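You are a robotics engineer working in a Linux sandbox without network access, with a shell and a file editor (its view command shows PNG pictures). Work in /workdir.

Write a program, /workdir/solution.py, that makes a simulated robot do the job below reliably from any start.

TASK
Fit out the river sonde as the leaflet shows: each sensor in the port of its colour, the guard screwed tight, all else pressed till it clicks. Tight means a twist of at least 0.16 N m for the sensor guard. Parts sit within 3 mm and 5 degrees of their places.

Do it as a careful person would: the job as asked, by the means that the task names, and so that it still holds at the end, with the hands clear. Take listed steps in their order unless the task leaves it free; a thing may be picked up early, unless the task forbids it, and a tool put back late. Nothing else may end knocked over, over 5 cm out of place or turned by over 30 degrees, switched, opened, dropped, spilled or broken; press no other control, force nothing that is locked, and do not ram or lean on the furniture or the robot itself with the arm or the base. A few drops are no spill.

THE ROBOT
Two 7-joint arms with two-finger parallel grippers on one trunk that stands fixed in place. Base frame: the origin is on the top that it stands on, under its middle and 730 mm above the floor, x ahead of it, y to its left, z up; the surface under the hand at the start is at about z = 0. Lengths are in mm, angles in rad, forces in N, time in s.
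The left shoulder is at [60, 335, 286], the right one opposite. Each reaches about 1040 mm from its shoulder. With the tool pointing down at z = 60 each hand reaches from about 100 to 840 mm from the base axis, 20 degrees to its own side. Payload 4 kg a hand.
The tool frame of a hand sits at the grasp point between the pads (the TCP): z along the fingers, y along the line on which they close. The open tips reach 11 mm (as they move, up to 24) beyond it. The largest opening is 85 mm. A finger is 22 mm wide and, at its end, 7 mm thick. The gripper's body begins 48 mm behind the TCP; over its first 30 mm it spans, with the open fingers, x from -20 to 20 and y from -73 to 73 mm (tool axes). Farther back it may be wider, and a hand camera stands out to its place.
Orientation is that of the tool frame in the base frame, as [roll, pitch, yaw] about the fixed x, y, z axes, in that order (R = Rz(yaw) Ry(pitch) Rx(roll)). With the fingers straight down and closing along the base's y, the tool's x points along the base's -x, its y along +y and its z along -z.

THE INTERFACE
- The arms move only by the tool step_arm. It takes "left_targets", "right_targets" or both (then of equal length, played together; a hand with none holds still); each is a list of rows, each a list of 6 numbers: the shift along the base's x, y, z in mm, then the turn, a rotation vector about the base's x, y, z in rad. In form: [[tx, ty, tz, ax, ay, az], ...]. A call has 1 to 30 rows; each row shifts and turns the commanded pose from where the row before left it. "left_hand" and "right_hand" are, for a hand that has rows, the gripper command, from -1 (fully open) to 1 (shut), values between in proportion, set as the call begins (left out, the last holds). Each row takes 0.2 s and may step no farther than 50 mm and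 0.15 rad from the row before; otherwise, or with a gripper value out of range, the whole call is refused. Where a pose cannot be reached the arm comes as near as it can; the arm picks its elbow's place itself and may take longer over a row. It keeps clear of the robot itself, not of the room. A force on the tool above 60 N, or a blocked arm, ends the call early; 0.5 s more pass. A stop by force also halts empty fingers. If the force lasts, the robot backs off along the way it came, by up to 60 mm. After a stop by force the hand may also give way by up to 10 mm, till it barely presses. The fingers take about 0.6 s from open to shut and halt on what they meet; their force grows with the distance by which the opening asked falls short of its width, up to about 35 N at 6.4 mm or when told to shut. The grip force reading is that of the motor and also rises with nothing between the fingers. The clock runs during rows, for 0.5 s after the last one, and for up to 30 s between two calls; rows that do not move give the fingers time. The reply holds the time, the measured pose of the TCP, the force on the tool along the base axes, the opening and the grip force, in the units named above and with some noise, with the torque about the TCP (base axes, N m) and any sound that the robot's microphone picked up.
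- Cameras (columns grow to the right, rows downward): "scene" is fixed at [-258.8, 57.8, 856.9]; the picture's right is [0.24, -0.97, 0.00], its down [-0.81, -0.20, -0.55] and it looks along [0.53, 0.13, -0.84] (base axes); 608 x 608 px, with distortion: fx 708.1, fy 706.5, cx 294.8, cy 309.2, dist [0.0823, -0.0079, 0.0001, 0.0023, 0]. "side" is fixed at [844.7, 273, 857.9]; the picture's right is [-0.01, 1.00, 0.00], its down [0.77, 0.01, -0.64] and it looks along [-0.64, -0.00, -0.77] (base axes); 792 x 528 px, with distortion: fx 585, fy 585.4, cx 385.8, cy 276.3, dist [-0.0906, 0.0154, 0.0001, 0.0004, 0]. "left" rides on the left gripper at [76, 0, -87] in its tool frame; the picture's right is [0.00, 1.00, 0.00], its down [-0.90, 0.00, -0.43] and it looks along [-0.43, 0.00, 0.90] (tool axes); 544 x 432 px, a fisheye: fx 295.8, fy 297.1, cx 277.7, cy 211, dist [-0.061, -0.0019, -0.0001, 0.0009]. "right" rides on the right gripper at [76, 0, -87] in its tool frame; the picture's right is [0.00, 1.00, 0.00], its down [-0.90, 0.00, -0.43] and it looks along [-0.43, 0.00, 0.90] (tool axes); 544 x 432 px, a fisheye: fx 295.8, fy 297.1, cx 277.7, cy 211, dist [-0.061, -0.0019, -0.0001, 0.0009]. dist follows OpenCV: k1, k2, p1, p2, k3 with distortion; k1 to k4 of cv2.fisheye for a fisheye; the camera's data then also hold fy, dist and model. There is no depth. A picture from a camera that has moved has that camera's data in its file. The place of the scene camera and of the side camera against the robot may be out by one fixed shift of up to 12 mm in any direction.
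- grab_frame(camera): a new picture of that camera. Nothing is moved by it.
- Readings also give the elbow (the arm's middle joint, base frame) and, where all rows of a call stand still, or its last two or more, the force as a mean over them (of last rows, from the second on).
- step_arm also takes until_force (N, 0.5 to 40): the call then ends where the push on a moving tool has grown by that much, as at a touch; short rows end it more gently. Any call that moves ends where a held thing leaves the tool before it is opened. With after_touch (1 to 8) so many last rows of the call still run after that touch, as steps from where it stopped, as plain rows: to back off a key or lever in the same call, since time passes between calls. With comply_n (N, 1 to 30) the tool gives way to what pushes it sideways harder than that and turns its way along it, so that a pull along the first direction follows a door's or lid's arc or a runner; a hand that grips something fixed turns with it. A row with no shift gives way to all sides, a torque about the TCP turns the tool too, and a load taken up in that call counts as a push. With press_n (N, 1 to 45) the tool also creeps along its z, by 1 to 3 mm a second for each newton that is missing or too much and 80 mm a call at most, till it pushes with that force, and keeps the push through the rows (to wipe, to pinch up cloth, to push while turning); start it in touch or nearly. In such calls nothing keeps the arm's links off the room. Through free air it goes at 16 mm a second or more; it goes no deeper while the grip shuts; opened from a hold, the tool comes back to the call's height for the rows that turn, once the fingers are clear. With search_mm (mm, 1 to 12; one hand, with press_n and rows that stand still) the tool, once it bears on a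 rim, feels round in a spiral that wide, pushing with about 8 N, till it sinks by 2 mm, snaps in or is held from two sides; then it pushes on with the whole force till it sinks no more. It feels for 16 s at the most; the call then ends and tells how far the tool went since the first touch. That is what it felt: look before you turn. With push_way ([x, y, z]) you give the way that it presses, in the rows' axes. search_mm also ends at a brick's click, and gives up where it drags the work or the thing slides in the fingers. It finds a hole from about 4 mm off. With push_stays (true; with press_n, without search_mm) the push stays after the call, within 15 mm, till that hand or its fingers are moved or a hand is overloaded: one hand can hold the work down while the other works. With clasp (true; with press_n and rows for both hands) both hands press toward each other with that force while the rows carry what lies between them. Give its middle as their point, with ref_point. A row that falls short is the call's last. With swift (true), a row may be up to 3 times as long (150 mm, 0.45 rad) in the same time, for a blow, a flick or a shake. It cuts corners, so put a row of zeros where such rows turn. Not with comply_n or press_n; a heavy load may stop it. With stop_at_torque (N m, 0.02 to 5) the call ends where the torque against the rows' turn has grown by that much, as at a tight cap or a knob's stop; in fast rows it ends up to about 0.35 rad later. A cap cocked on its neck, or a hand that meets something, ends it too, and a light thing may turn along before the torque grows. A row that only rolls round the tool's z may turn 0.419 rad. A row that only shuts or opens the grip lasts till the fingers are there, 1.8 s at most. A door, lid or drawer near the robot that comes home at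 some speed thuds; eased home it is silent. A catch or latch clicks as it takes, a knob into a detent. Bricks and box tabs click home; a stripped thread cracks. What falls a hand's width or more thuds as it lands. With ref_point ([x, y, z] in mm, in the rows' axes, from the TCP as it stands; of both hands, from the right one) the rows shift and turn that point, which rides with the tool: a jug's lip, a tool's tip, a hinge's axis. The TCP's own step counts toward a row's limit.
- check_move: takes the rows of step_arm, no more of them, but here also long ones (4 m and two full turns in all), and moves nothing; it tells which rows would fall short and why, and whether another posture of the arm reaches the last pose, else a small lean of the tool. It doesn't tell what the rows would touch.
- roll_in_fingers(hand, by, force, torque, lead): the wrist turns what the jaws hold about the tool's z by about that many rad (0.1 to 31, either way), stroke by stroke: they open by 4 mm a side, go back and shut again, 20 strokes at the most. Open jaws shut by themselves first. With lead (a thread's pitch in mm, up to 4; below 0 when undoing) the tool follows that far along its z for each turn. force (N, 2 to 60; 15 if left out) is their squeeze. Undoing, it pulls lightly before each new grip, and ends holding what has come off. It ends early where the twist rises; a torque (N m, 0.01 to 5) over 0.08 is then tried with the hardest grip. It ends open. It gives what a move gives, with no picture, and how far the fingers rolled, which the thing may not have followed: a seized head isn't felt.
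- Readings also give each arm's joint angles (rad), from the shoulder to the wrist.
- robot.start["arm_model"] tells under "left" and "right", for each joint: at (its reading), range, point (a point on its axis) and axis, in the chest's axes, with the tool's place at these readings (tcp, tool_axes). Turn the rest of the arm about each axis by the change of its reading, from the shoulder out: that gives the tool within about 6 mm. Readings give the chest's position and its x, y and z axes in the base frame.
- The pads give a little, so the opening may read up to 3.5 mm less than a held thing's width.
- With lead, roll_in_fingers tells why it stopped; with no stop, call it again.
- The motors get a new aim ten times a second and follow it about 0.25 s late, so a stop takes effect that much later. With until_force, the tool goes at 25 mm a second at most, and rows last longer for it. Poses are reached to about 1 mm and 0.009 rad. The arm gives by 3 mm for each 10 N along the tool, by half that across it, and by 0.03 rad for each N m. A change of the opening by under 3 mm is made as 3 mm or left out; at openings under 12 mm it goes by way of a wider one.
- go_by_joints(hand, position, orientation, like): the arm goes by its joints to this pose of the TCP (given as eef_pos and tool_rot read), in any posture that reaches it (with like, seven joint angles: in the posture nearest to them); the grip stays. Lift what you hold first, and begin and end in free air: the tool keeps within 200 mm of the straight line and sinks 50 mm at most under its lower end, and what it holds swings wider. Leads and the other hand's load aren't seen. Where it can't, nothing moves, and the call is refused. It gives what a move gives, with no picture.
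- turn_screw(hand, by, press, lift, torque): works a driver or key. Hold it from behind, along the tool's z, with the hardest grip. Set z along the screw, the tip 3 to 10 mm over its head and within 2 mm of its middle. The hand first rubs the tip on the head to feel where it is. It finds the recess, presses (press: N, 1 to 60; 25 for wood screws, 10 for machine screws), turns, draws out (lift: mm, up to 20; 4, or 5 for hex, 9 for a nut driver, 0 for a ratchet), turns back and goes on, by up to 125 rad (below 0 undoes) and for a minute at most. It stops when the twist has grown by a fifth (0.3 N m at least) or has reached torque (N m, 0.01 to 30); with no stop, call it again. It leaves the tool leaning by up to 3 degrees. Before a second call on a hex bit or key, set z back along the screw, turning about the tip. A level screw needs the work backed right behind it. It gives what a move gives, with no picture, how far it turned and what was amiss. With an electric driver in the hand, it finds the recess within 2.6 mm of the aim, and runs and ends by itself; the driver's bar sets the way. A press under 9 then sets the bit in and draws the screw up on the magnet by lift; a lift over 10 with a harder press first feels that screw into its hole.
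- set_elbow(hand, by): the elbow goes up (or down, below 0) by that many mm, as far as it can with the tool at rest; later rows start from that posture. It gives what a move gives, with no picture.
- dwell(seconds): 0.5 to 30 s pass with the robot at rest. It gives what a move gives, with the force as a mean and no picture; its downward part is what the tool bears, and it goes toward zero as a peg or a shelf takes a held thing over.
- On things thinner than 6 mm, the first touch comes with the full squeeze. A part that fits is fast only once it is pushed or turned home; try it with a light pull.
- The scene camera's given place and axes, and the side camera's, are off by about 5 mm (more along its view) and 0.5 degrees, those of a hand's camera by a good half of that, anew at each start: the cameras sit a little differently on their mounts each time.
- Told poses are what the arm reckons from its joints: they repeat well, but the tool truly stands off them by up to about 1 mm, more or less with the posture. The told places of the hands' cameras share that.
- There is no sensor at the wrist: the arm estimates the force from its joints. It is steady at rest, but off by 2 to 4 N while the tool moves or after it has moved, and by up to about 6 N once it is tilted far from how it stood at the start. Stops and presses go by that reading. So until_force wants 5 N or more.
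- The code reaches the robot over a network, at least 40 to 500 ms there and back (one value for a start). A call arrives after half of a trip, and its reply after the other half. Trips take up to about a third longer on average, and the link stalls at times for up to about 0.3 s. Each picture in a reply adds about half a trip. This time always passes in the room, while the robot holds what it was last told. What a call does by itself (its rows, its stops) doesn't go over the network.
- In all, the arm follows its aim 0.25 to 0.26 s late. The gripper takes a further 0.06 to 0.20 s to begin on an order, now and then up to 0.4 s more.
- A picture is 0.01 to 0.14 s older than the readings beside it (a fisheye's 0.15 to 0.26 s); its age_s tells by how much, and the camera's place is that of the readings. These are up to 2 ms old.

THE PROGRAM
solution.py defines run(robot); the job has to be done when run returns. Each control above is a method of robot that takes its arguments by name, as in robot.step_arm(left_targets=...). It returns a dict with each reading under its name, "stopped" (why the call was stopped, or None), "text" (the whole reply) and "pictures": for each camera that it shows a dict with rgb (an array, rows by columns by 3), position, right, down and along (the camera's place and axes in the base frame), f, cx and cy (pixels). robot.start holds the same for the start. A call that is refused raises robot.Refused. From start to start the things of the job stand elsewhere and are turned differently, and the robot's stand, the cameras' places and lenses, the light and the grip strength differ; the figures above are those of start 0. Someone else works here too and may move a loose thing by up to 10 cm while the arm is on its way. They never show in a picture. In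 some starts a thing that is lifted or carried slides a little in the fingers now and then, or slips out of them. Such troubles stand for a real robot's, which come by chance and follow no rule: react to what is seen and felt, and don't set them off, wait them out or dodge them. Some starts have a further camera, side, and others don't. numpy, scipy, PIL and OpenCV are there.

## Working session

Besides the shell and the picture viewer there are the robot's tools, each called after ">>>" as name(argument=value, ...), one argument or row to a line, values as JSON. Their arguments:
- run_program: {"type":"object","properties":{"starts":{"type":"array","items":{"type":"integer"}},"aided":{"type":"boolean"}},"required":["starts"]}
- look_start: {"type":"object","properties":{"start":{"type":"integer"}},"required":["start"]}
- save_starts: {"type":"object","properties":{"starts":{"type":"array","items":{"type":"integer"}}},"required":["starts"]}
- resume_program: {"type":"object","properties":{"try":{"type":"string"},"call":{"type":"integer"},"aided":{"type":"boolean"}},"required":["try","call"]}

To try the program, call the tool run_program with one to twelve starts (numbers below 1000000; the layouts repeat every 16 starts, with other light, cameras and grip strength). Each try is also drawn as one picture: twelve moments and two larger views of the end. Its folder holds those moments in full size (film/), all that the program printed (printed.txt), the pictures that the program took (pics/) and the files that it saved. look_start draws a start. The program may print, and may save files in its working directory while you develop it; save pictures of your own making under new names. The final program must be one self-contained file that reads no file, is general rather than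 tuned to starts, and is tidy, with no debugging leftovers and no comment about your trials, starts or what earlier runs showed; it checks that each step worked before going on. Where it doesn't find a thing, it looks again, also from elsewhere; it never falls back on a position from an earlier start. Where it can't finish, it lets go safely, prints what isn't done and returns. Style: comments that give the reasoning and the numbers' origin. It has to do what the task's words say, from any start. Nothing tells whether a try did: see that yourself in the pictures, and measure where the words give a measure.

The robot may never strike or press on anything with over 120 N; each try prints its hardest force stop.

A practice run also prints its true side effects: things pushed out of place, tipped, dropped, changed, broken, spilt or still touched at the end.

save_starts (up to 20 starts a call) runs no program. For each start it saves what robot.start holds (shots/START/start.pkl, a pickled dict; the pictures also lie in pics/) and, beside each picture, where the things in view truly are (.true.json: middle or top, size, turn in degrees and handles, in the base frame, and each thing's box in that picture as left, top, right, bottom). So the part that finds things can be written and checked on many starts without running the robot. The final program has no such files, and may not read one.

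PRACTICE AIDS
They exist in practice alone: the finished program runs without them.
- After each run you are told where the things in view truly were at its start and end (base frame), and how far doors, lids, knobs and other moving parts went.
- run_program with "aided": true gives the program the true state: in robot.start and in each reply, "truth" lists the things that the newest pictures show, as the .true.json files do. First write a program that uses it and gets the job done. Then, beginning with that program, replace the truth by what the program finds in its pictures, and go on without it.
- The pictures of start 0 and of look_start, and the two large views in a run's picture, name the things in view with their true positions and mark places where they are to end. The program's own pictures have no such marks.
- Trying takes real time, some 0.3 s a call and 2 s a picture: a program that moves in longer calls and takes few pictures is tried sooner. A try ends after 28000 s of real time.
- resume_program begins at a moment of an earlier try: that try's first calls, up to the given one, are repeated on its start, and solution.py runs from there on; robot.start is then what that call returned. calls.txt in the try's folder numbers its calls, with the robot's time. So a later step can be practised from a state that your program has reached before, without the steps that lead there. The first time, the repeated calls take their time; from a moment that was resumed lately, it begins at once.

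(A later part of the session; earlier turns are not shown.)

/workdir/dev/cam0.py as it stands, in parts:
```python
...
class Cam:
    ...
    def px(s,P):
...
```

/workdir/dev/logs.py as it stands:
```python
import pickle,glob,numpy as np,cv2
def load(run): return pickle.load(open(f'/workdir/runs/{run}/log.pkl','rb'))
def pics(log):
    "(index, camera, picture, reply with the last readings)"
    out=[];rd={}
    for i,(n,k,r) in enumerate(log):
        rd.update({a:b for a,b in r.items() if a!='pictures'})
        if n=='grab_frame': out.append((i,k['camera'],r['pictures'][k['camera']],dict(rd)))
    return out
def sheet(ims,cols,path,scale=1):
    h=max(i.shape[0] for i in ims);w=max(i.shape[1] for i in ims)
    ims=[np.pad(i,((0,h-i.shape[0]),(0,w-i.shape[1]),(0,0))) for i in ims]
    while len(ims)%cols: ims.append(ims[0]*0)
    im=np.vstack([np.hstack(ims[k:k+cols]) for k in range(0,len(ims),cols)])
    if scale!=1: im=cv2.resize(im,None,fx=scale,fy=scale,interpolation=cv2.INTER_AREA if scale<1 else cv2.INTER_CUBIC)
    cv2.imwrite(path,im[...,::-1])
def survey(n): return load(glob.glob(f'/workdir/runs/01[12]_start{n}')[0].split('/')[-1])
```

View /workdir/dev/o.png

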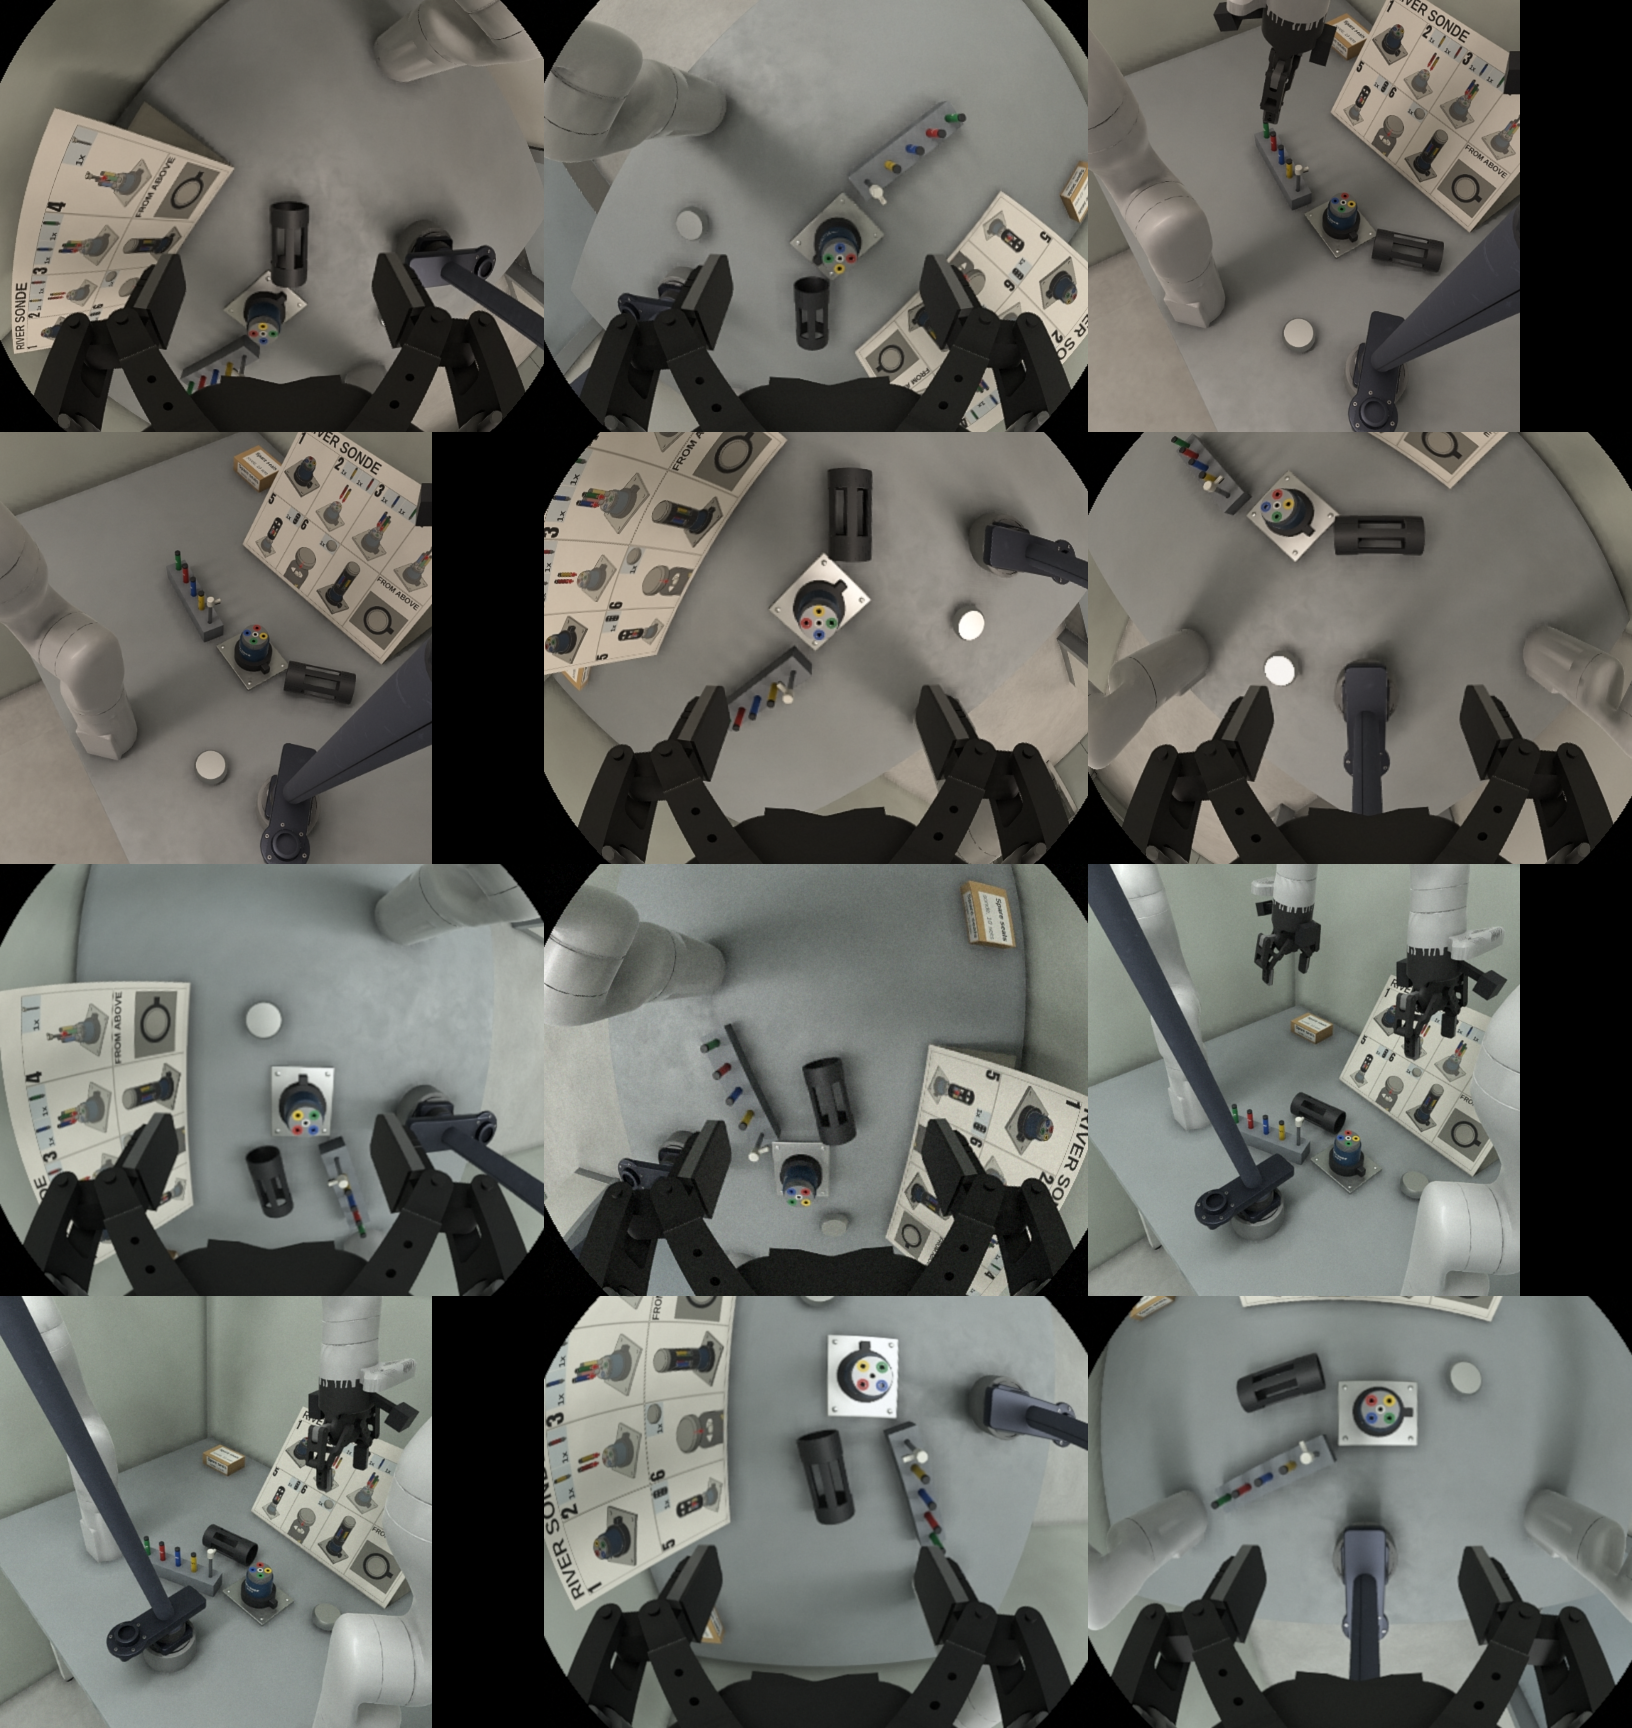

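```bash
cd /workdir; cat > dev/t3.py <<'E'
import sys;sys.path.insert(0,'dev')
from logs import *
from cam0 import Cam
np.set_printoptions(precision=2,suppress=True,linewidth=170)
acc=[];K=[]
N={'optical sensor':'y','turbidity sensor':'r','pH sensor':'b','conductivity sensor':'g'}
ch={c:[] for c in 'yrbg'}
for n in range(16):
    L=survey(n);T={t['name']:t for t in L[0][2]['truth']}
    for i,cam,p,rd in pics(L):
        if cam=='scene':continue
        K.append((p['rgb'].shape[0],p['rgb'].shape[1],p['f'],p['fy'],p['cx'],p['cy'],*p['dist']))
        g=p['rgb'].mean(2);med=np.median(p['rgb'][20:250,100:440].reshape(-1,3),0)
        acc.append(g/med.mean())
        if cam=='left':
            C=Cam(p)
            for k,c in N.items():
                if k not in T: continue
                m=T[k].get('middle') or T[k].get('position')
                uv=C.px([[m[0],m[1],z] for z in(48,55,62)]).round().astype(int)
                x=p['rgb'][uv[:,1],uv[:,0]].mean(0)/med
                ch[c].append(x)
K=np.array(K);print(K.min(0),K.max(0))
for c in ch:
    x=np.array(ch[c]);k=(x-x.mean(1,keepdims=True))/(x.mean(1,keepdims=True)+.15)
    a=np.degrees(np.arctan2((k[:,1]-k[:,2])/2**.5,(2*k[:,0]-k[:,1]-k[:,2])/6**.5))
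    print(c,np.median(x,0),a.round(0),np.linalg.norm(k,axis=1))
A=np.array(acc);im=np.hstack([np.percentile(A,90,axis=0),np.percentile(A,5,axis=0)])
cv2.imwrite('dev/o.png',np.clip(im*170,0,255).astype(np.uint8))
print(L[0][2]['truth'][0])
E
python dev/t3.py
```

```text
Traceback (most recent call last):
  File "/workdir/dev/t3.py", line 20, in <module>
    uv=C.px([[m[0],m[1],z] for z in(48,55,62)]).round().astype(int)
              ~^^^
TypeError: 'NoneType' object is not subscriptable
```

View /workdir/dev/o.png

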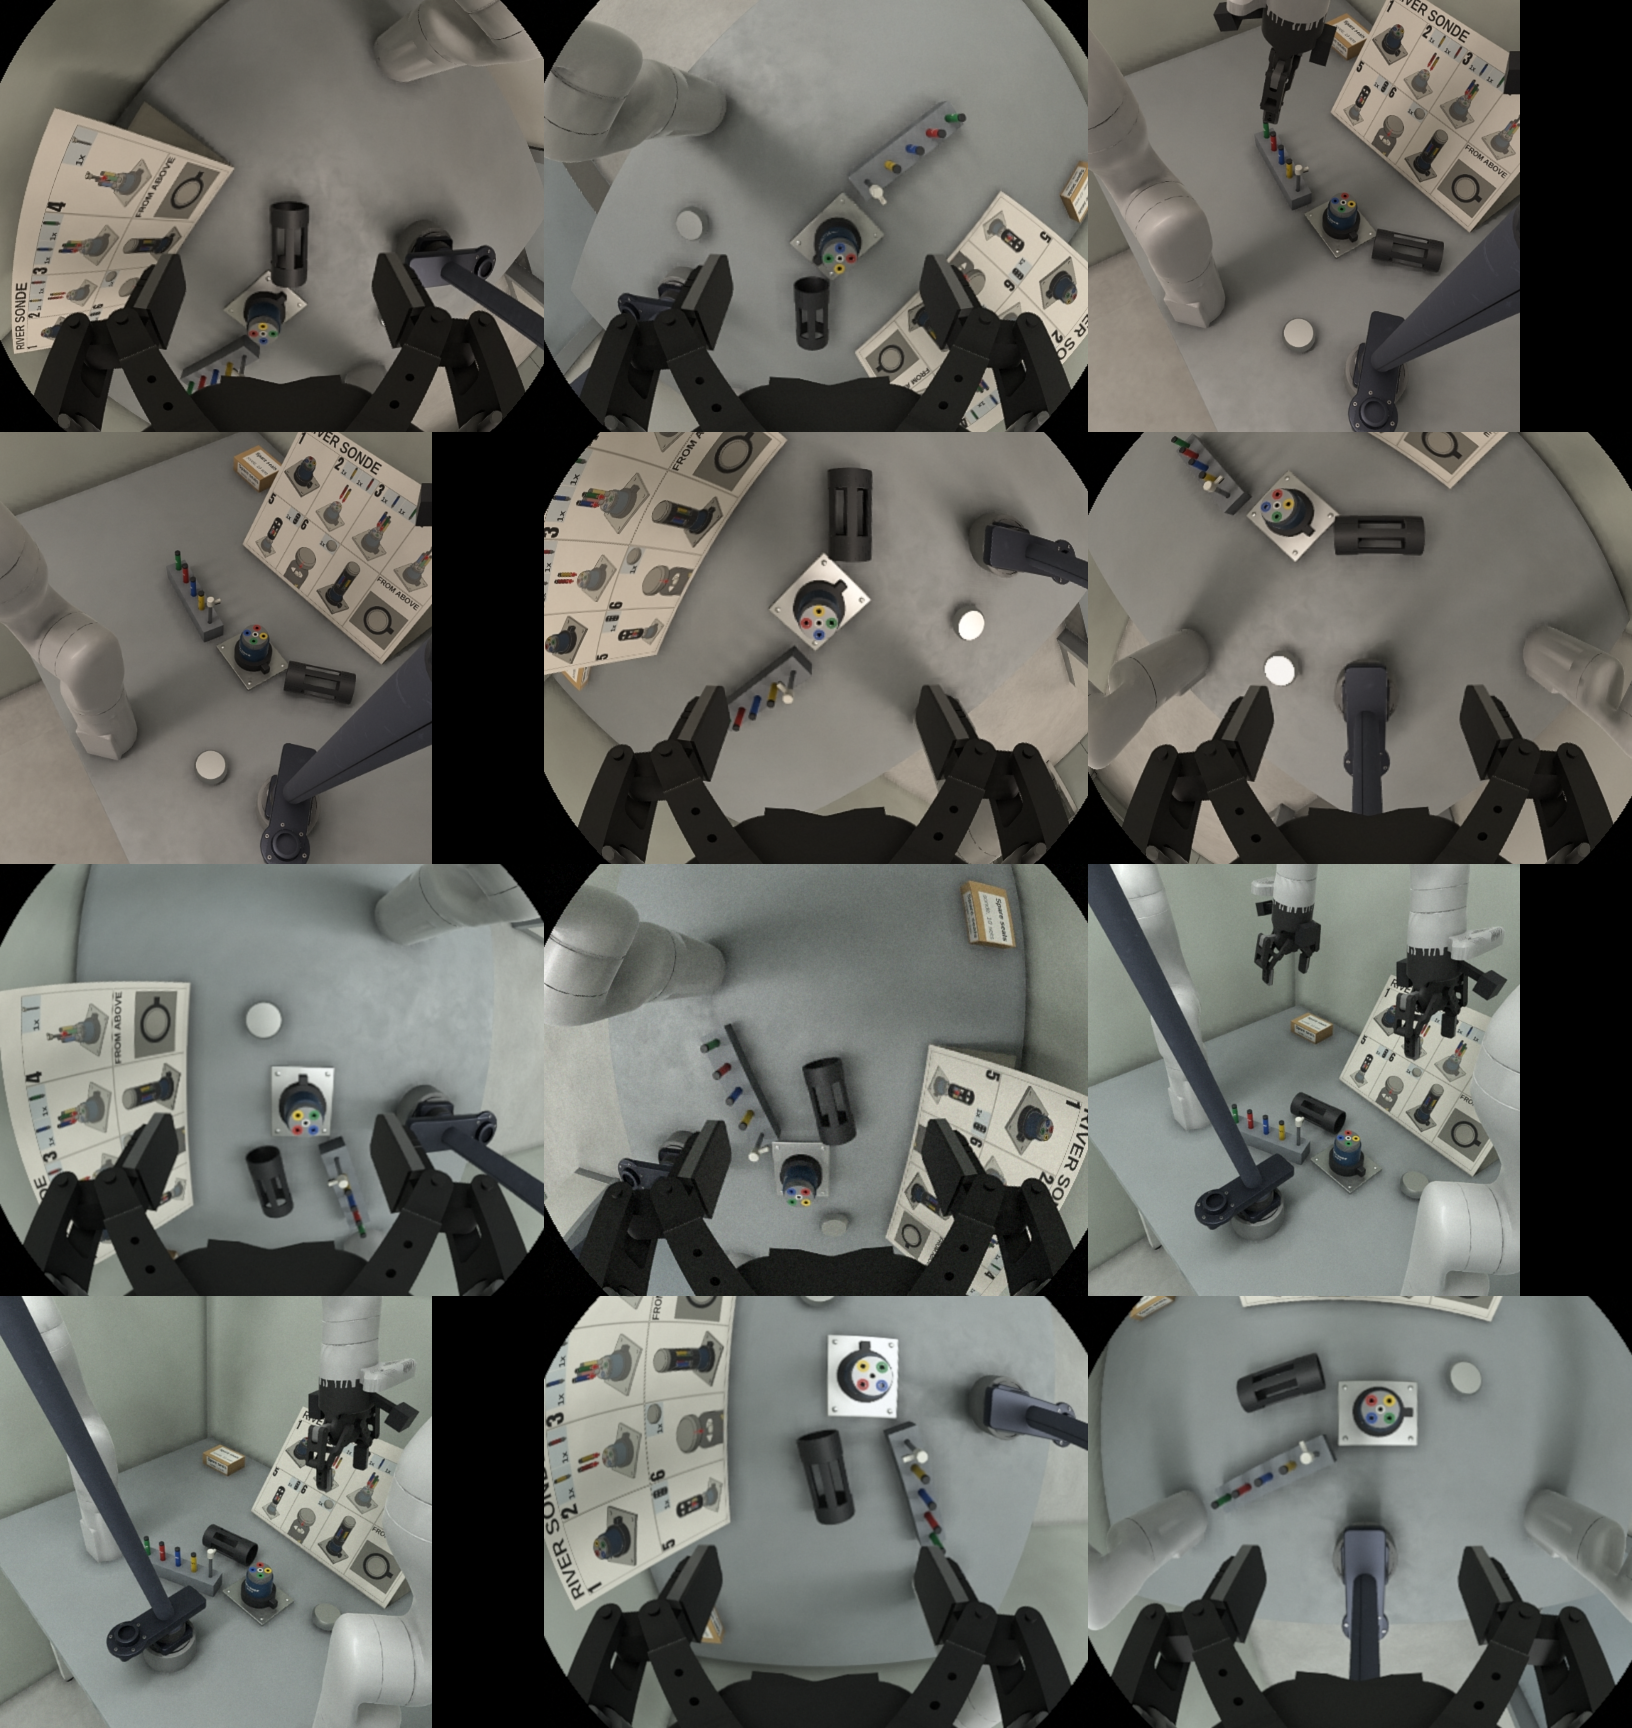

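```bash
cd /workdir; python - <<'E'
import sys;sys.path.insert(0,'dev')
from logs import *
print(survey(0)[0][2]['truth'][5])
E
```

```text
{'name': 'sensor guard', 'centre': [242.0, -20.0, 29.0], 'size': [58.0, 58.0, 122.0], 'yaw': 90.0, 'tilt': 90, 'foot_top_z': [0.0, 58.0]}
```

```bash
cd /workdir; sed -i "s/m=T\[k\].get('middle') or T\[k\].get('position')/m=T[k]['centre']/; /^print(L\[0\]/d" dev/t3.py; python dev/t3.py && echo ok
```

```text
[432.   544.   295.8  297.1  277.7  211.    -0.06  -0.    -0.     0.  ] [432.   544.   295.8  297.1  277.7  211.    -0.06  -0.    -0.     0.  ]
y [0.73 0.66 0.33] [46. 48. 38. 44. 47. 42. 47. 47. 45. 48. 43. 43. 44. 46. 44. 44.] [0.55 0.54 0.08 0.21 0.36 0.12 0.65 0.69 0.36 0.61 0.25 0.2  0.34 0.19 0.35 0.3 ]
r [0.65 0.4  0.4 ] [   1.   -9.  -10.   -7.  -39.    2.   -0.    2.    3.    1.    1.   44.   -0. -106.   -2.    5.] [0.66 0.1  0.03 0.15 0.02 0.48 0.77 0.58 0.65 0.56 0.59 0.04 0.19 0.01 0.35 0.07]
b [0.4  0.44 0.59] [-135. -132.  -28. -134. -122. -137. -136. -135. -134. -136. -136. -120. -121. -134. -133. -126.] [0.45 0.32 0.02 0.22 0.06 0.19 0.65 0.5  0.38 0.51 0.4  0.03 0.1  0.11 0.28 0.12]
g [0.37 0.52 0.4 ] [ 136.   74.  122.  146.  -35.  135.  136.  131.  137.  134.  138.   93.  111. -108.  139.  115.] [0.44 0.01 0.12 0.1  0.01 0.32 0.46 0.36 0.43 0.26 0.41 0.04 0.1  0.01 0.19 0.06]
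ok
```

View /workdir/dev/o.png

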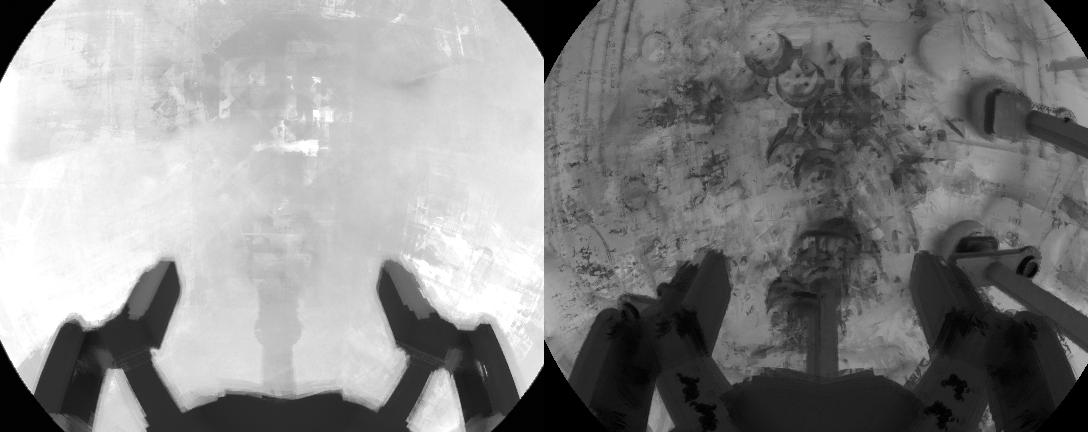

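```bash
cd /workdir; python - <<'E'
import sys;sys.path.insert(0,'dev')
from logs import *
ims=[]
for r in('005','006','007','008'):
    try:L=load(r+'_start1')
    except Exception as e: print(r,e);continue
    P=pics(L);print(r,[(i,c,tuple(np.round(rd.get(c+'_eef_pos',[0]*3)).astype(int).tolist()),round(rd.get(c+'_opening',0))) for i,c,p,rd in P if c in('left','right')])
E
```

```text
005 [(6, 'right', (323, 153, 126), 32), (9, 'right', (323, 153, 88), 12), (12, 'right', (323, 153, 259), 12), (16, 'right', (283, 16, 170), 12), (18, 'right', (283, 16, 155), 12), (21, 'right', (283, 16, 154), 12), (24, 'right', (283, 15, 214), 24), (29, 'right', (294, 227, 125), 32), (32, 'right', (294, 227, 88), 12), (35, 'right', (293, 228, 240), 12), (39, 'right', (285, 41, 170), 12), (41, 'right', (285, 41, 164), 12), (43, 'right', (283, 43, 154), 12), (46, 'right', (282, 44, 214), 24), (51, 'right', (308, 190, 125), 32), (54, 'right', (308, 191, 89), 12), (57, 'right', (308, 190, 259), 12), (61, 'right', (256, 43, 171), 12), (63, 'right', (256, 44, 159), 12), (65, 'right', (256, 44, 154), 12), (68, 'right', (256, 44, 206), 24), (73, 'right', (280, 265, 125), 32), (76, 'right', (279, 265, 88), 12), (79, 'right', (279, 265, 229), 12), (84, 'right', (254, 14, 170), 12), (86, 'right', (254, 14, 164), 12), (88, 'right', (256, 16, 154), 12), (91, 'right', (256, 16, 214), 24)]
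006 [(3, 'right', (341, 113, 150), 36), (6, 'right', (340, 113, 115), 14), (9, 'right', (341, 112, 275), 14), (12, 'right', (270, 29, 197), 14), (14, 'right', (270, 30, 182), 14), (16, 'right', (271, 30, 180), 14), (19, 'right', (271, 29, 246), 30), (24, 'right', (157, -96, 120), 85), (26, 'right', (157, -95, 31), 85), (28, 'right', (156, -95, 31), 55), (32, 'right', (157, -95, 271), 55), (36, 'right', (270, 28, 273), 55)]
007 [(15, 'right', (271, 29, 162), 55), (17, 'right', (270, 31, 138), 55), (19, 'right', (272, 29, 138), 85), (21, 'right', (296, -26, 137), 85), (26, 'right', (270, 30, 283), 85), (28, 'right', (270, 30, 195), 85)]
008 [(3, 'right', (269, 30, 189), 72), (5, 'right', (269, 30, 188), 72), (9, 'right', (269, 30, 279), 85), (13, 'right', (374, -169, 80), 85), (15, 'right', (374, -169, 29), 85), (19, 'right', (374, -169, 269), 58), (22, 'right', (270, 30, 227), 58), (24, 'right', (270, 29, 213), 58), (30, 'right', (269, 30, 260), 85)]
```

```bash
cd /workdir; python - <<'E'
import sys;sys.path.insert(0,'dev')
from logs import *
ims=[]
for r,I in(('005',(6,12,84)),('006',(3,9,12,19,24,32)),('007',(15,26)),('008',(13,22,30))):
    L=load(r+'_start1')
    for i in I: ims.append(L[i][2]['pictures']['right']['rgb'][40:400,92:462])
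sheet(ims,5,'dev/o.png')
E
```

```text
(no output)
```

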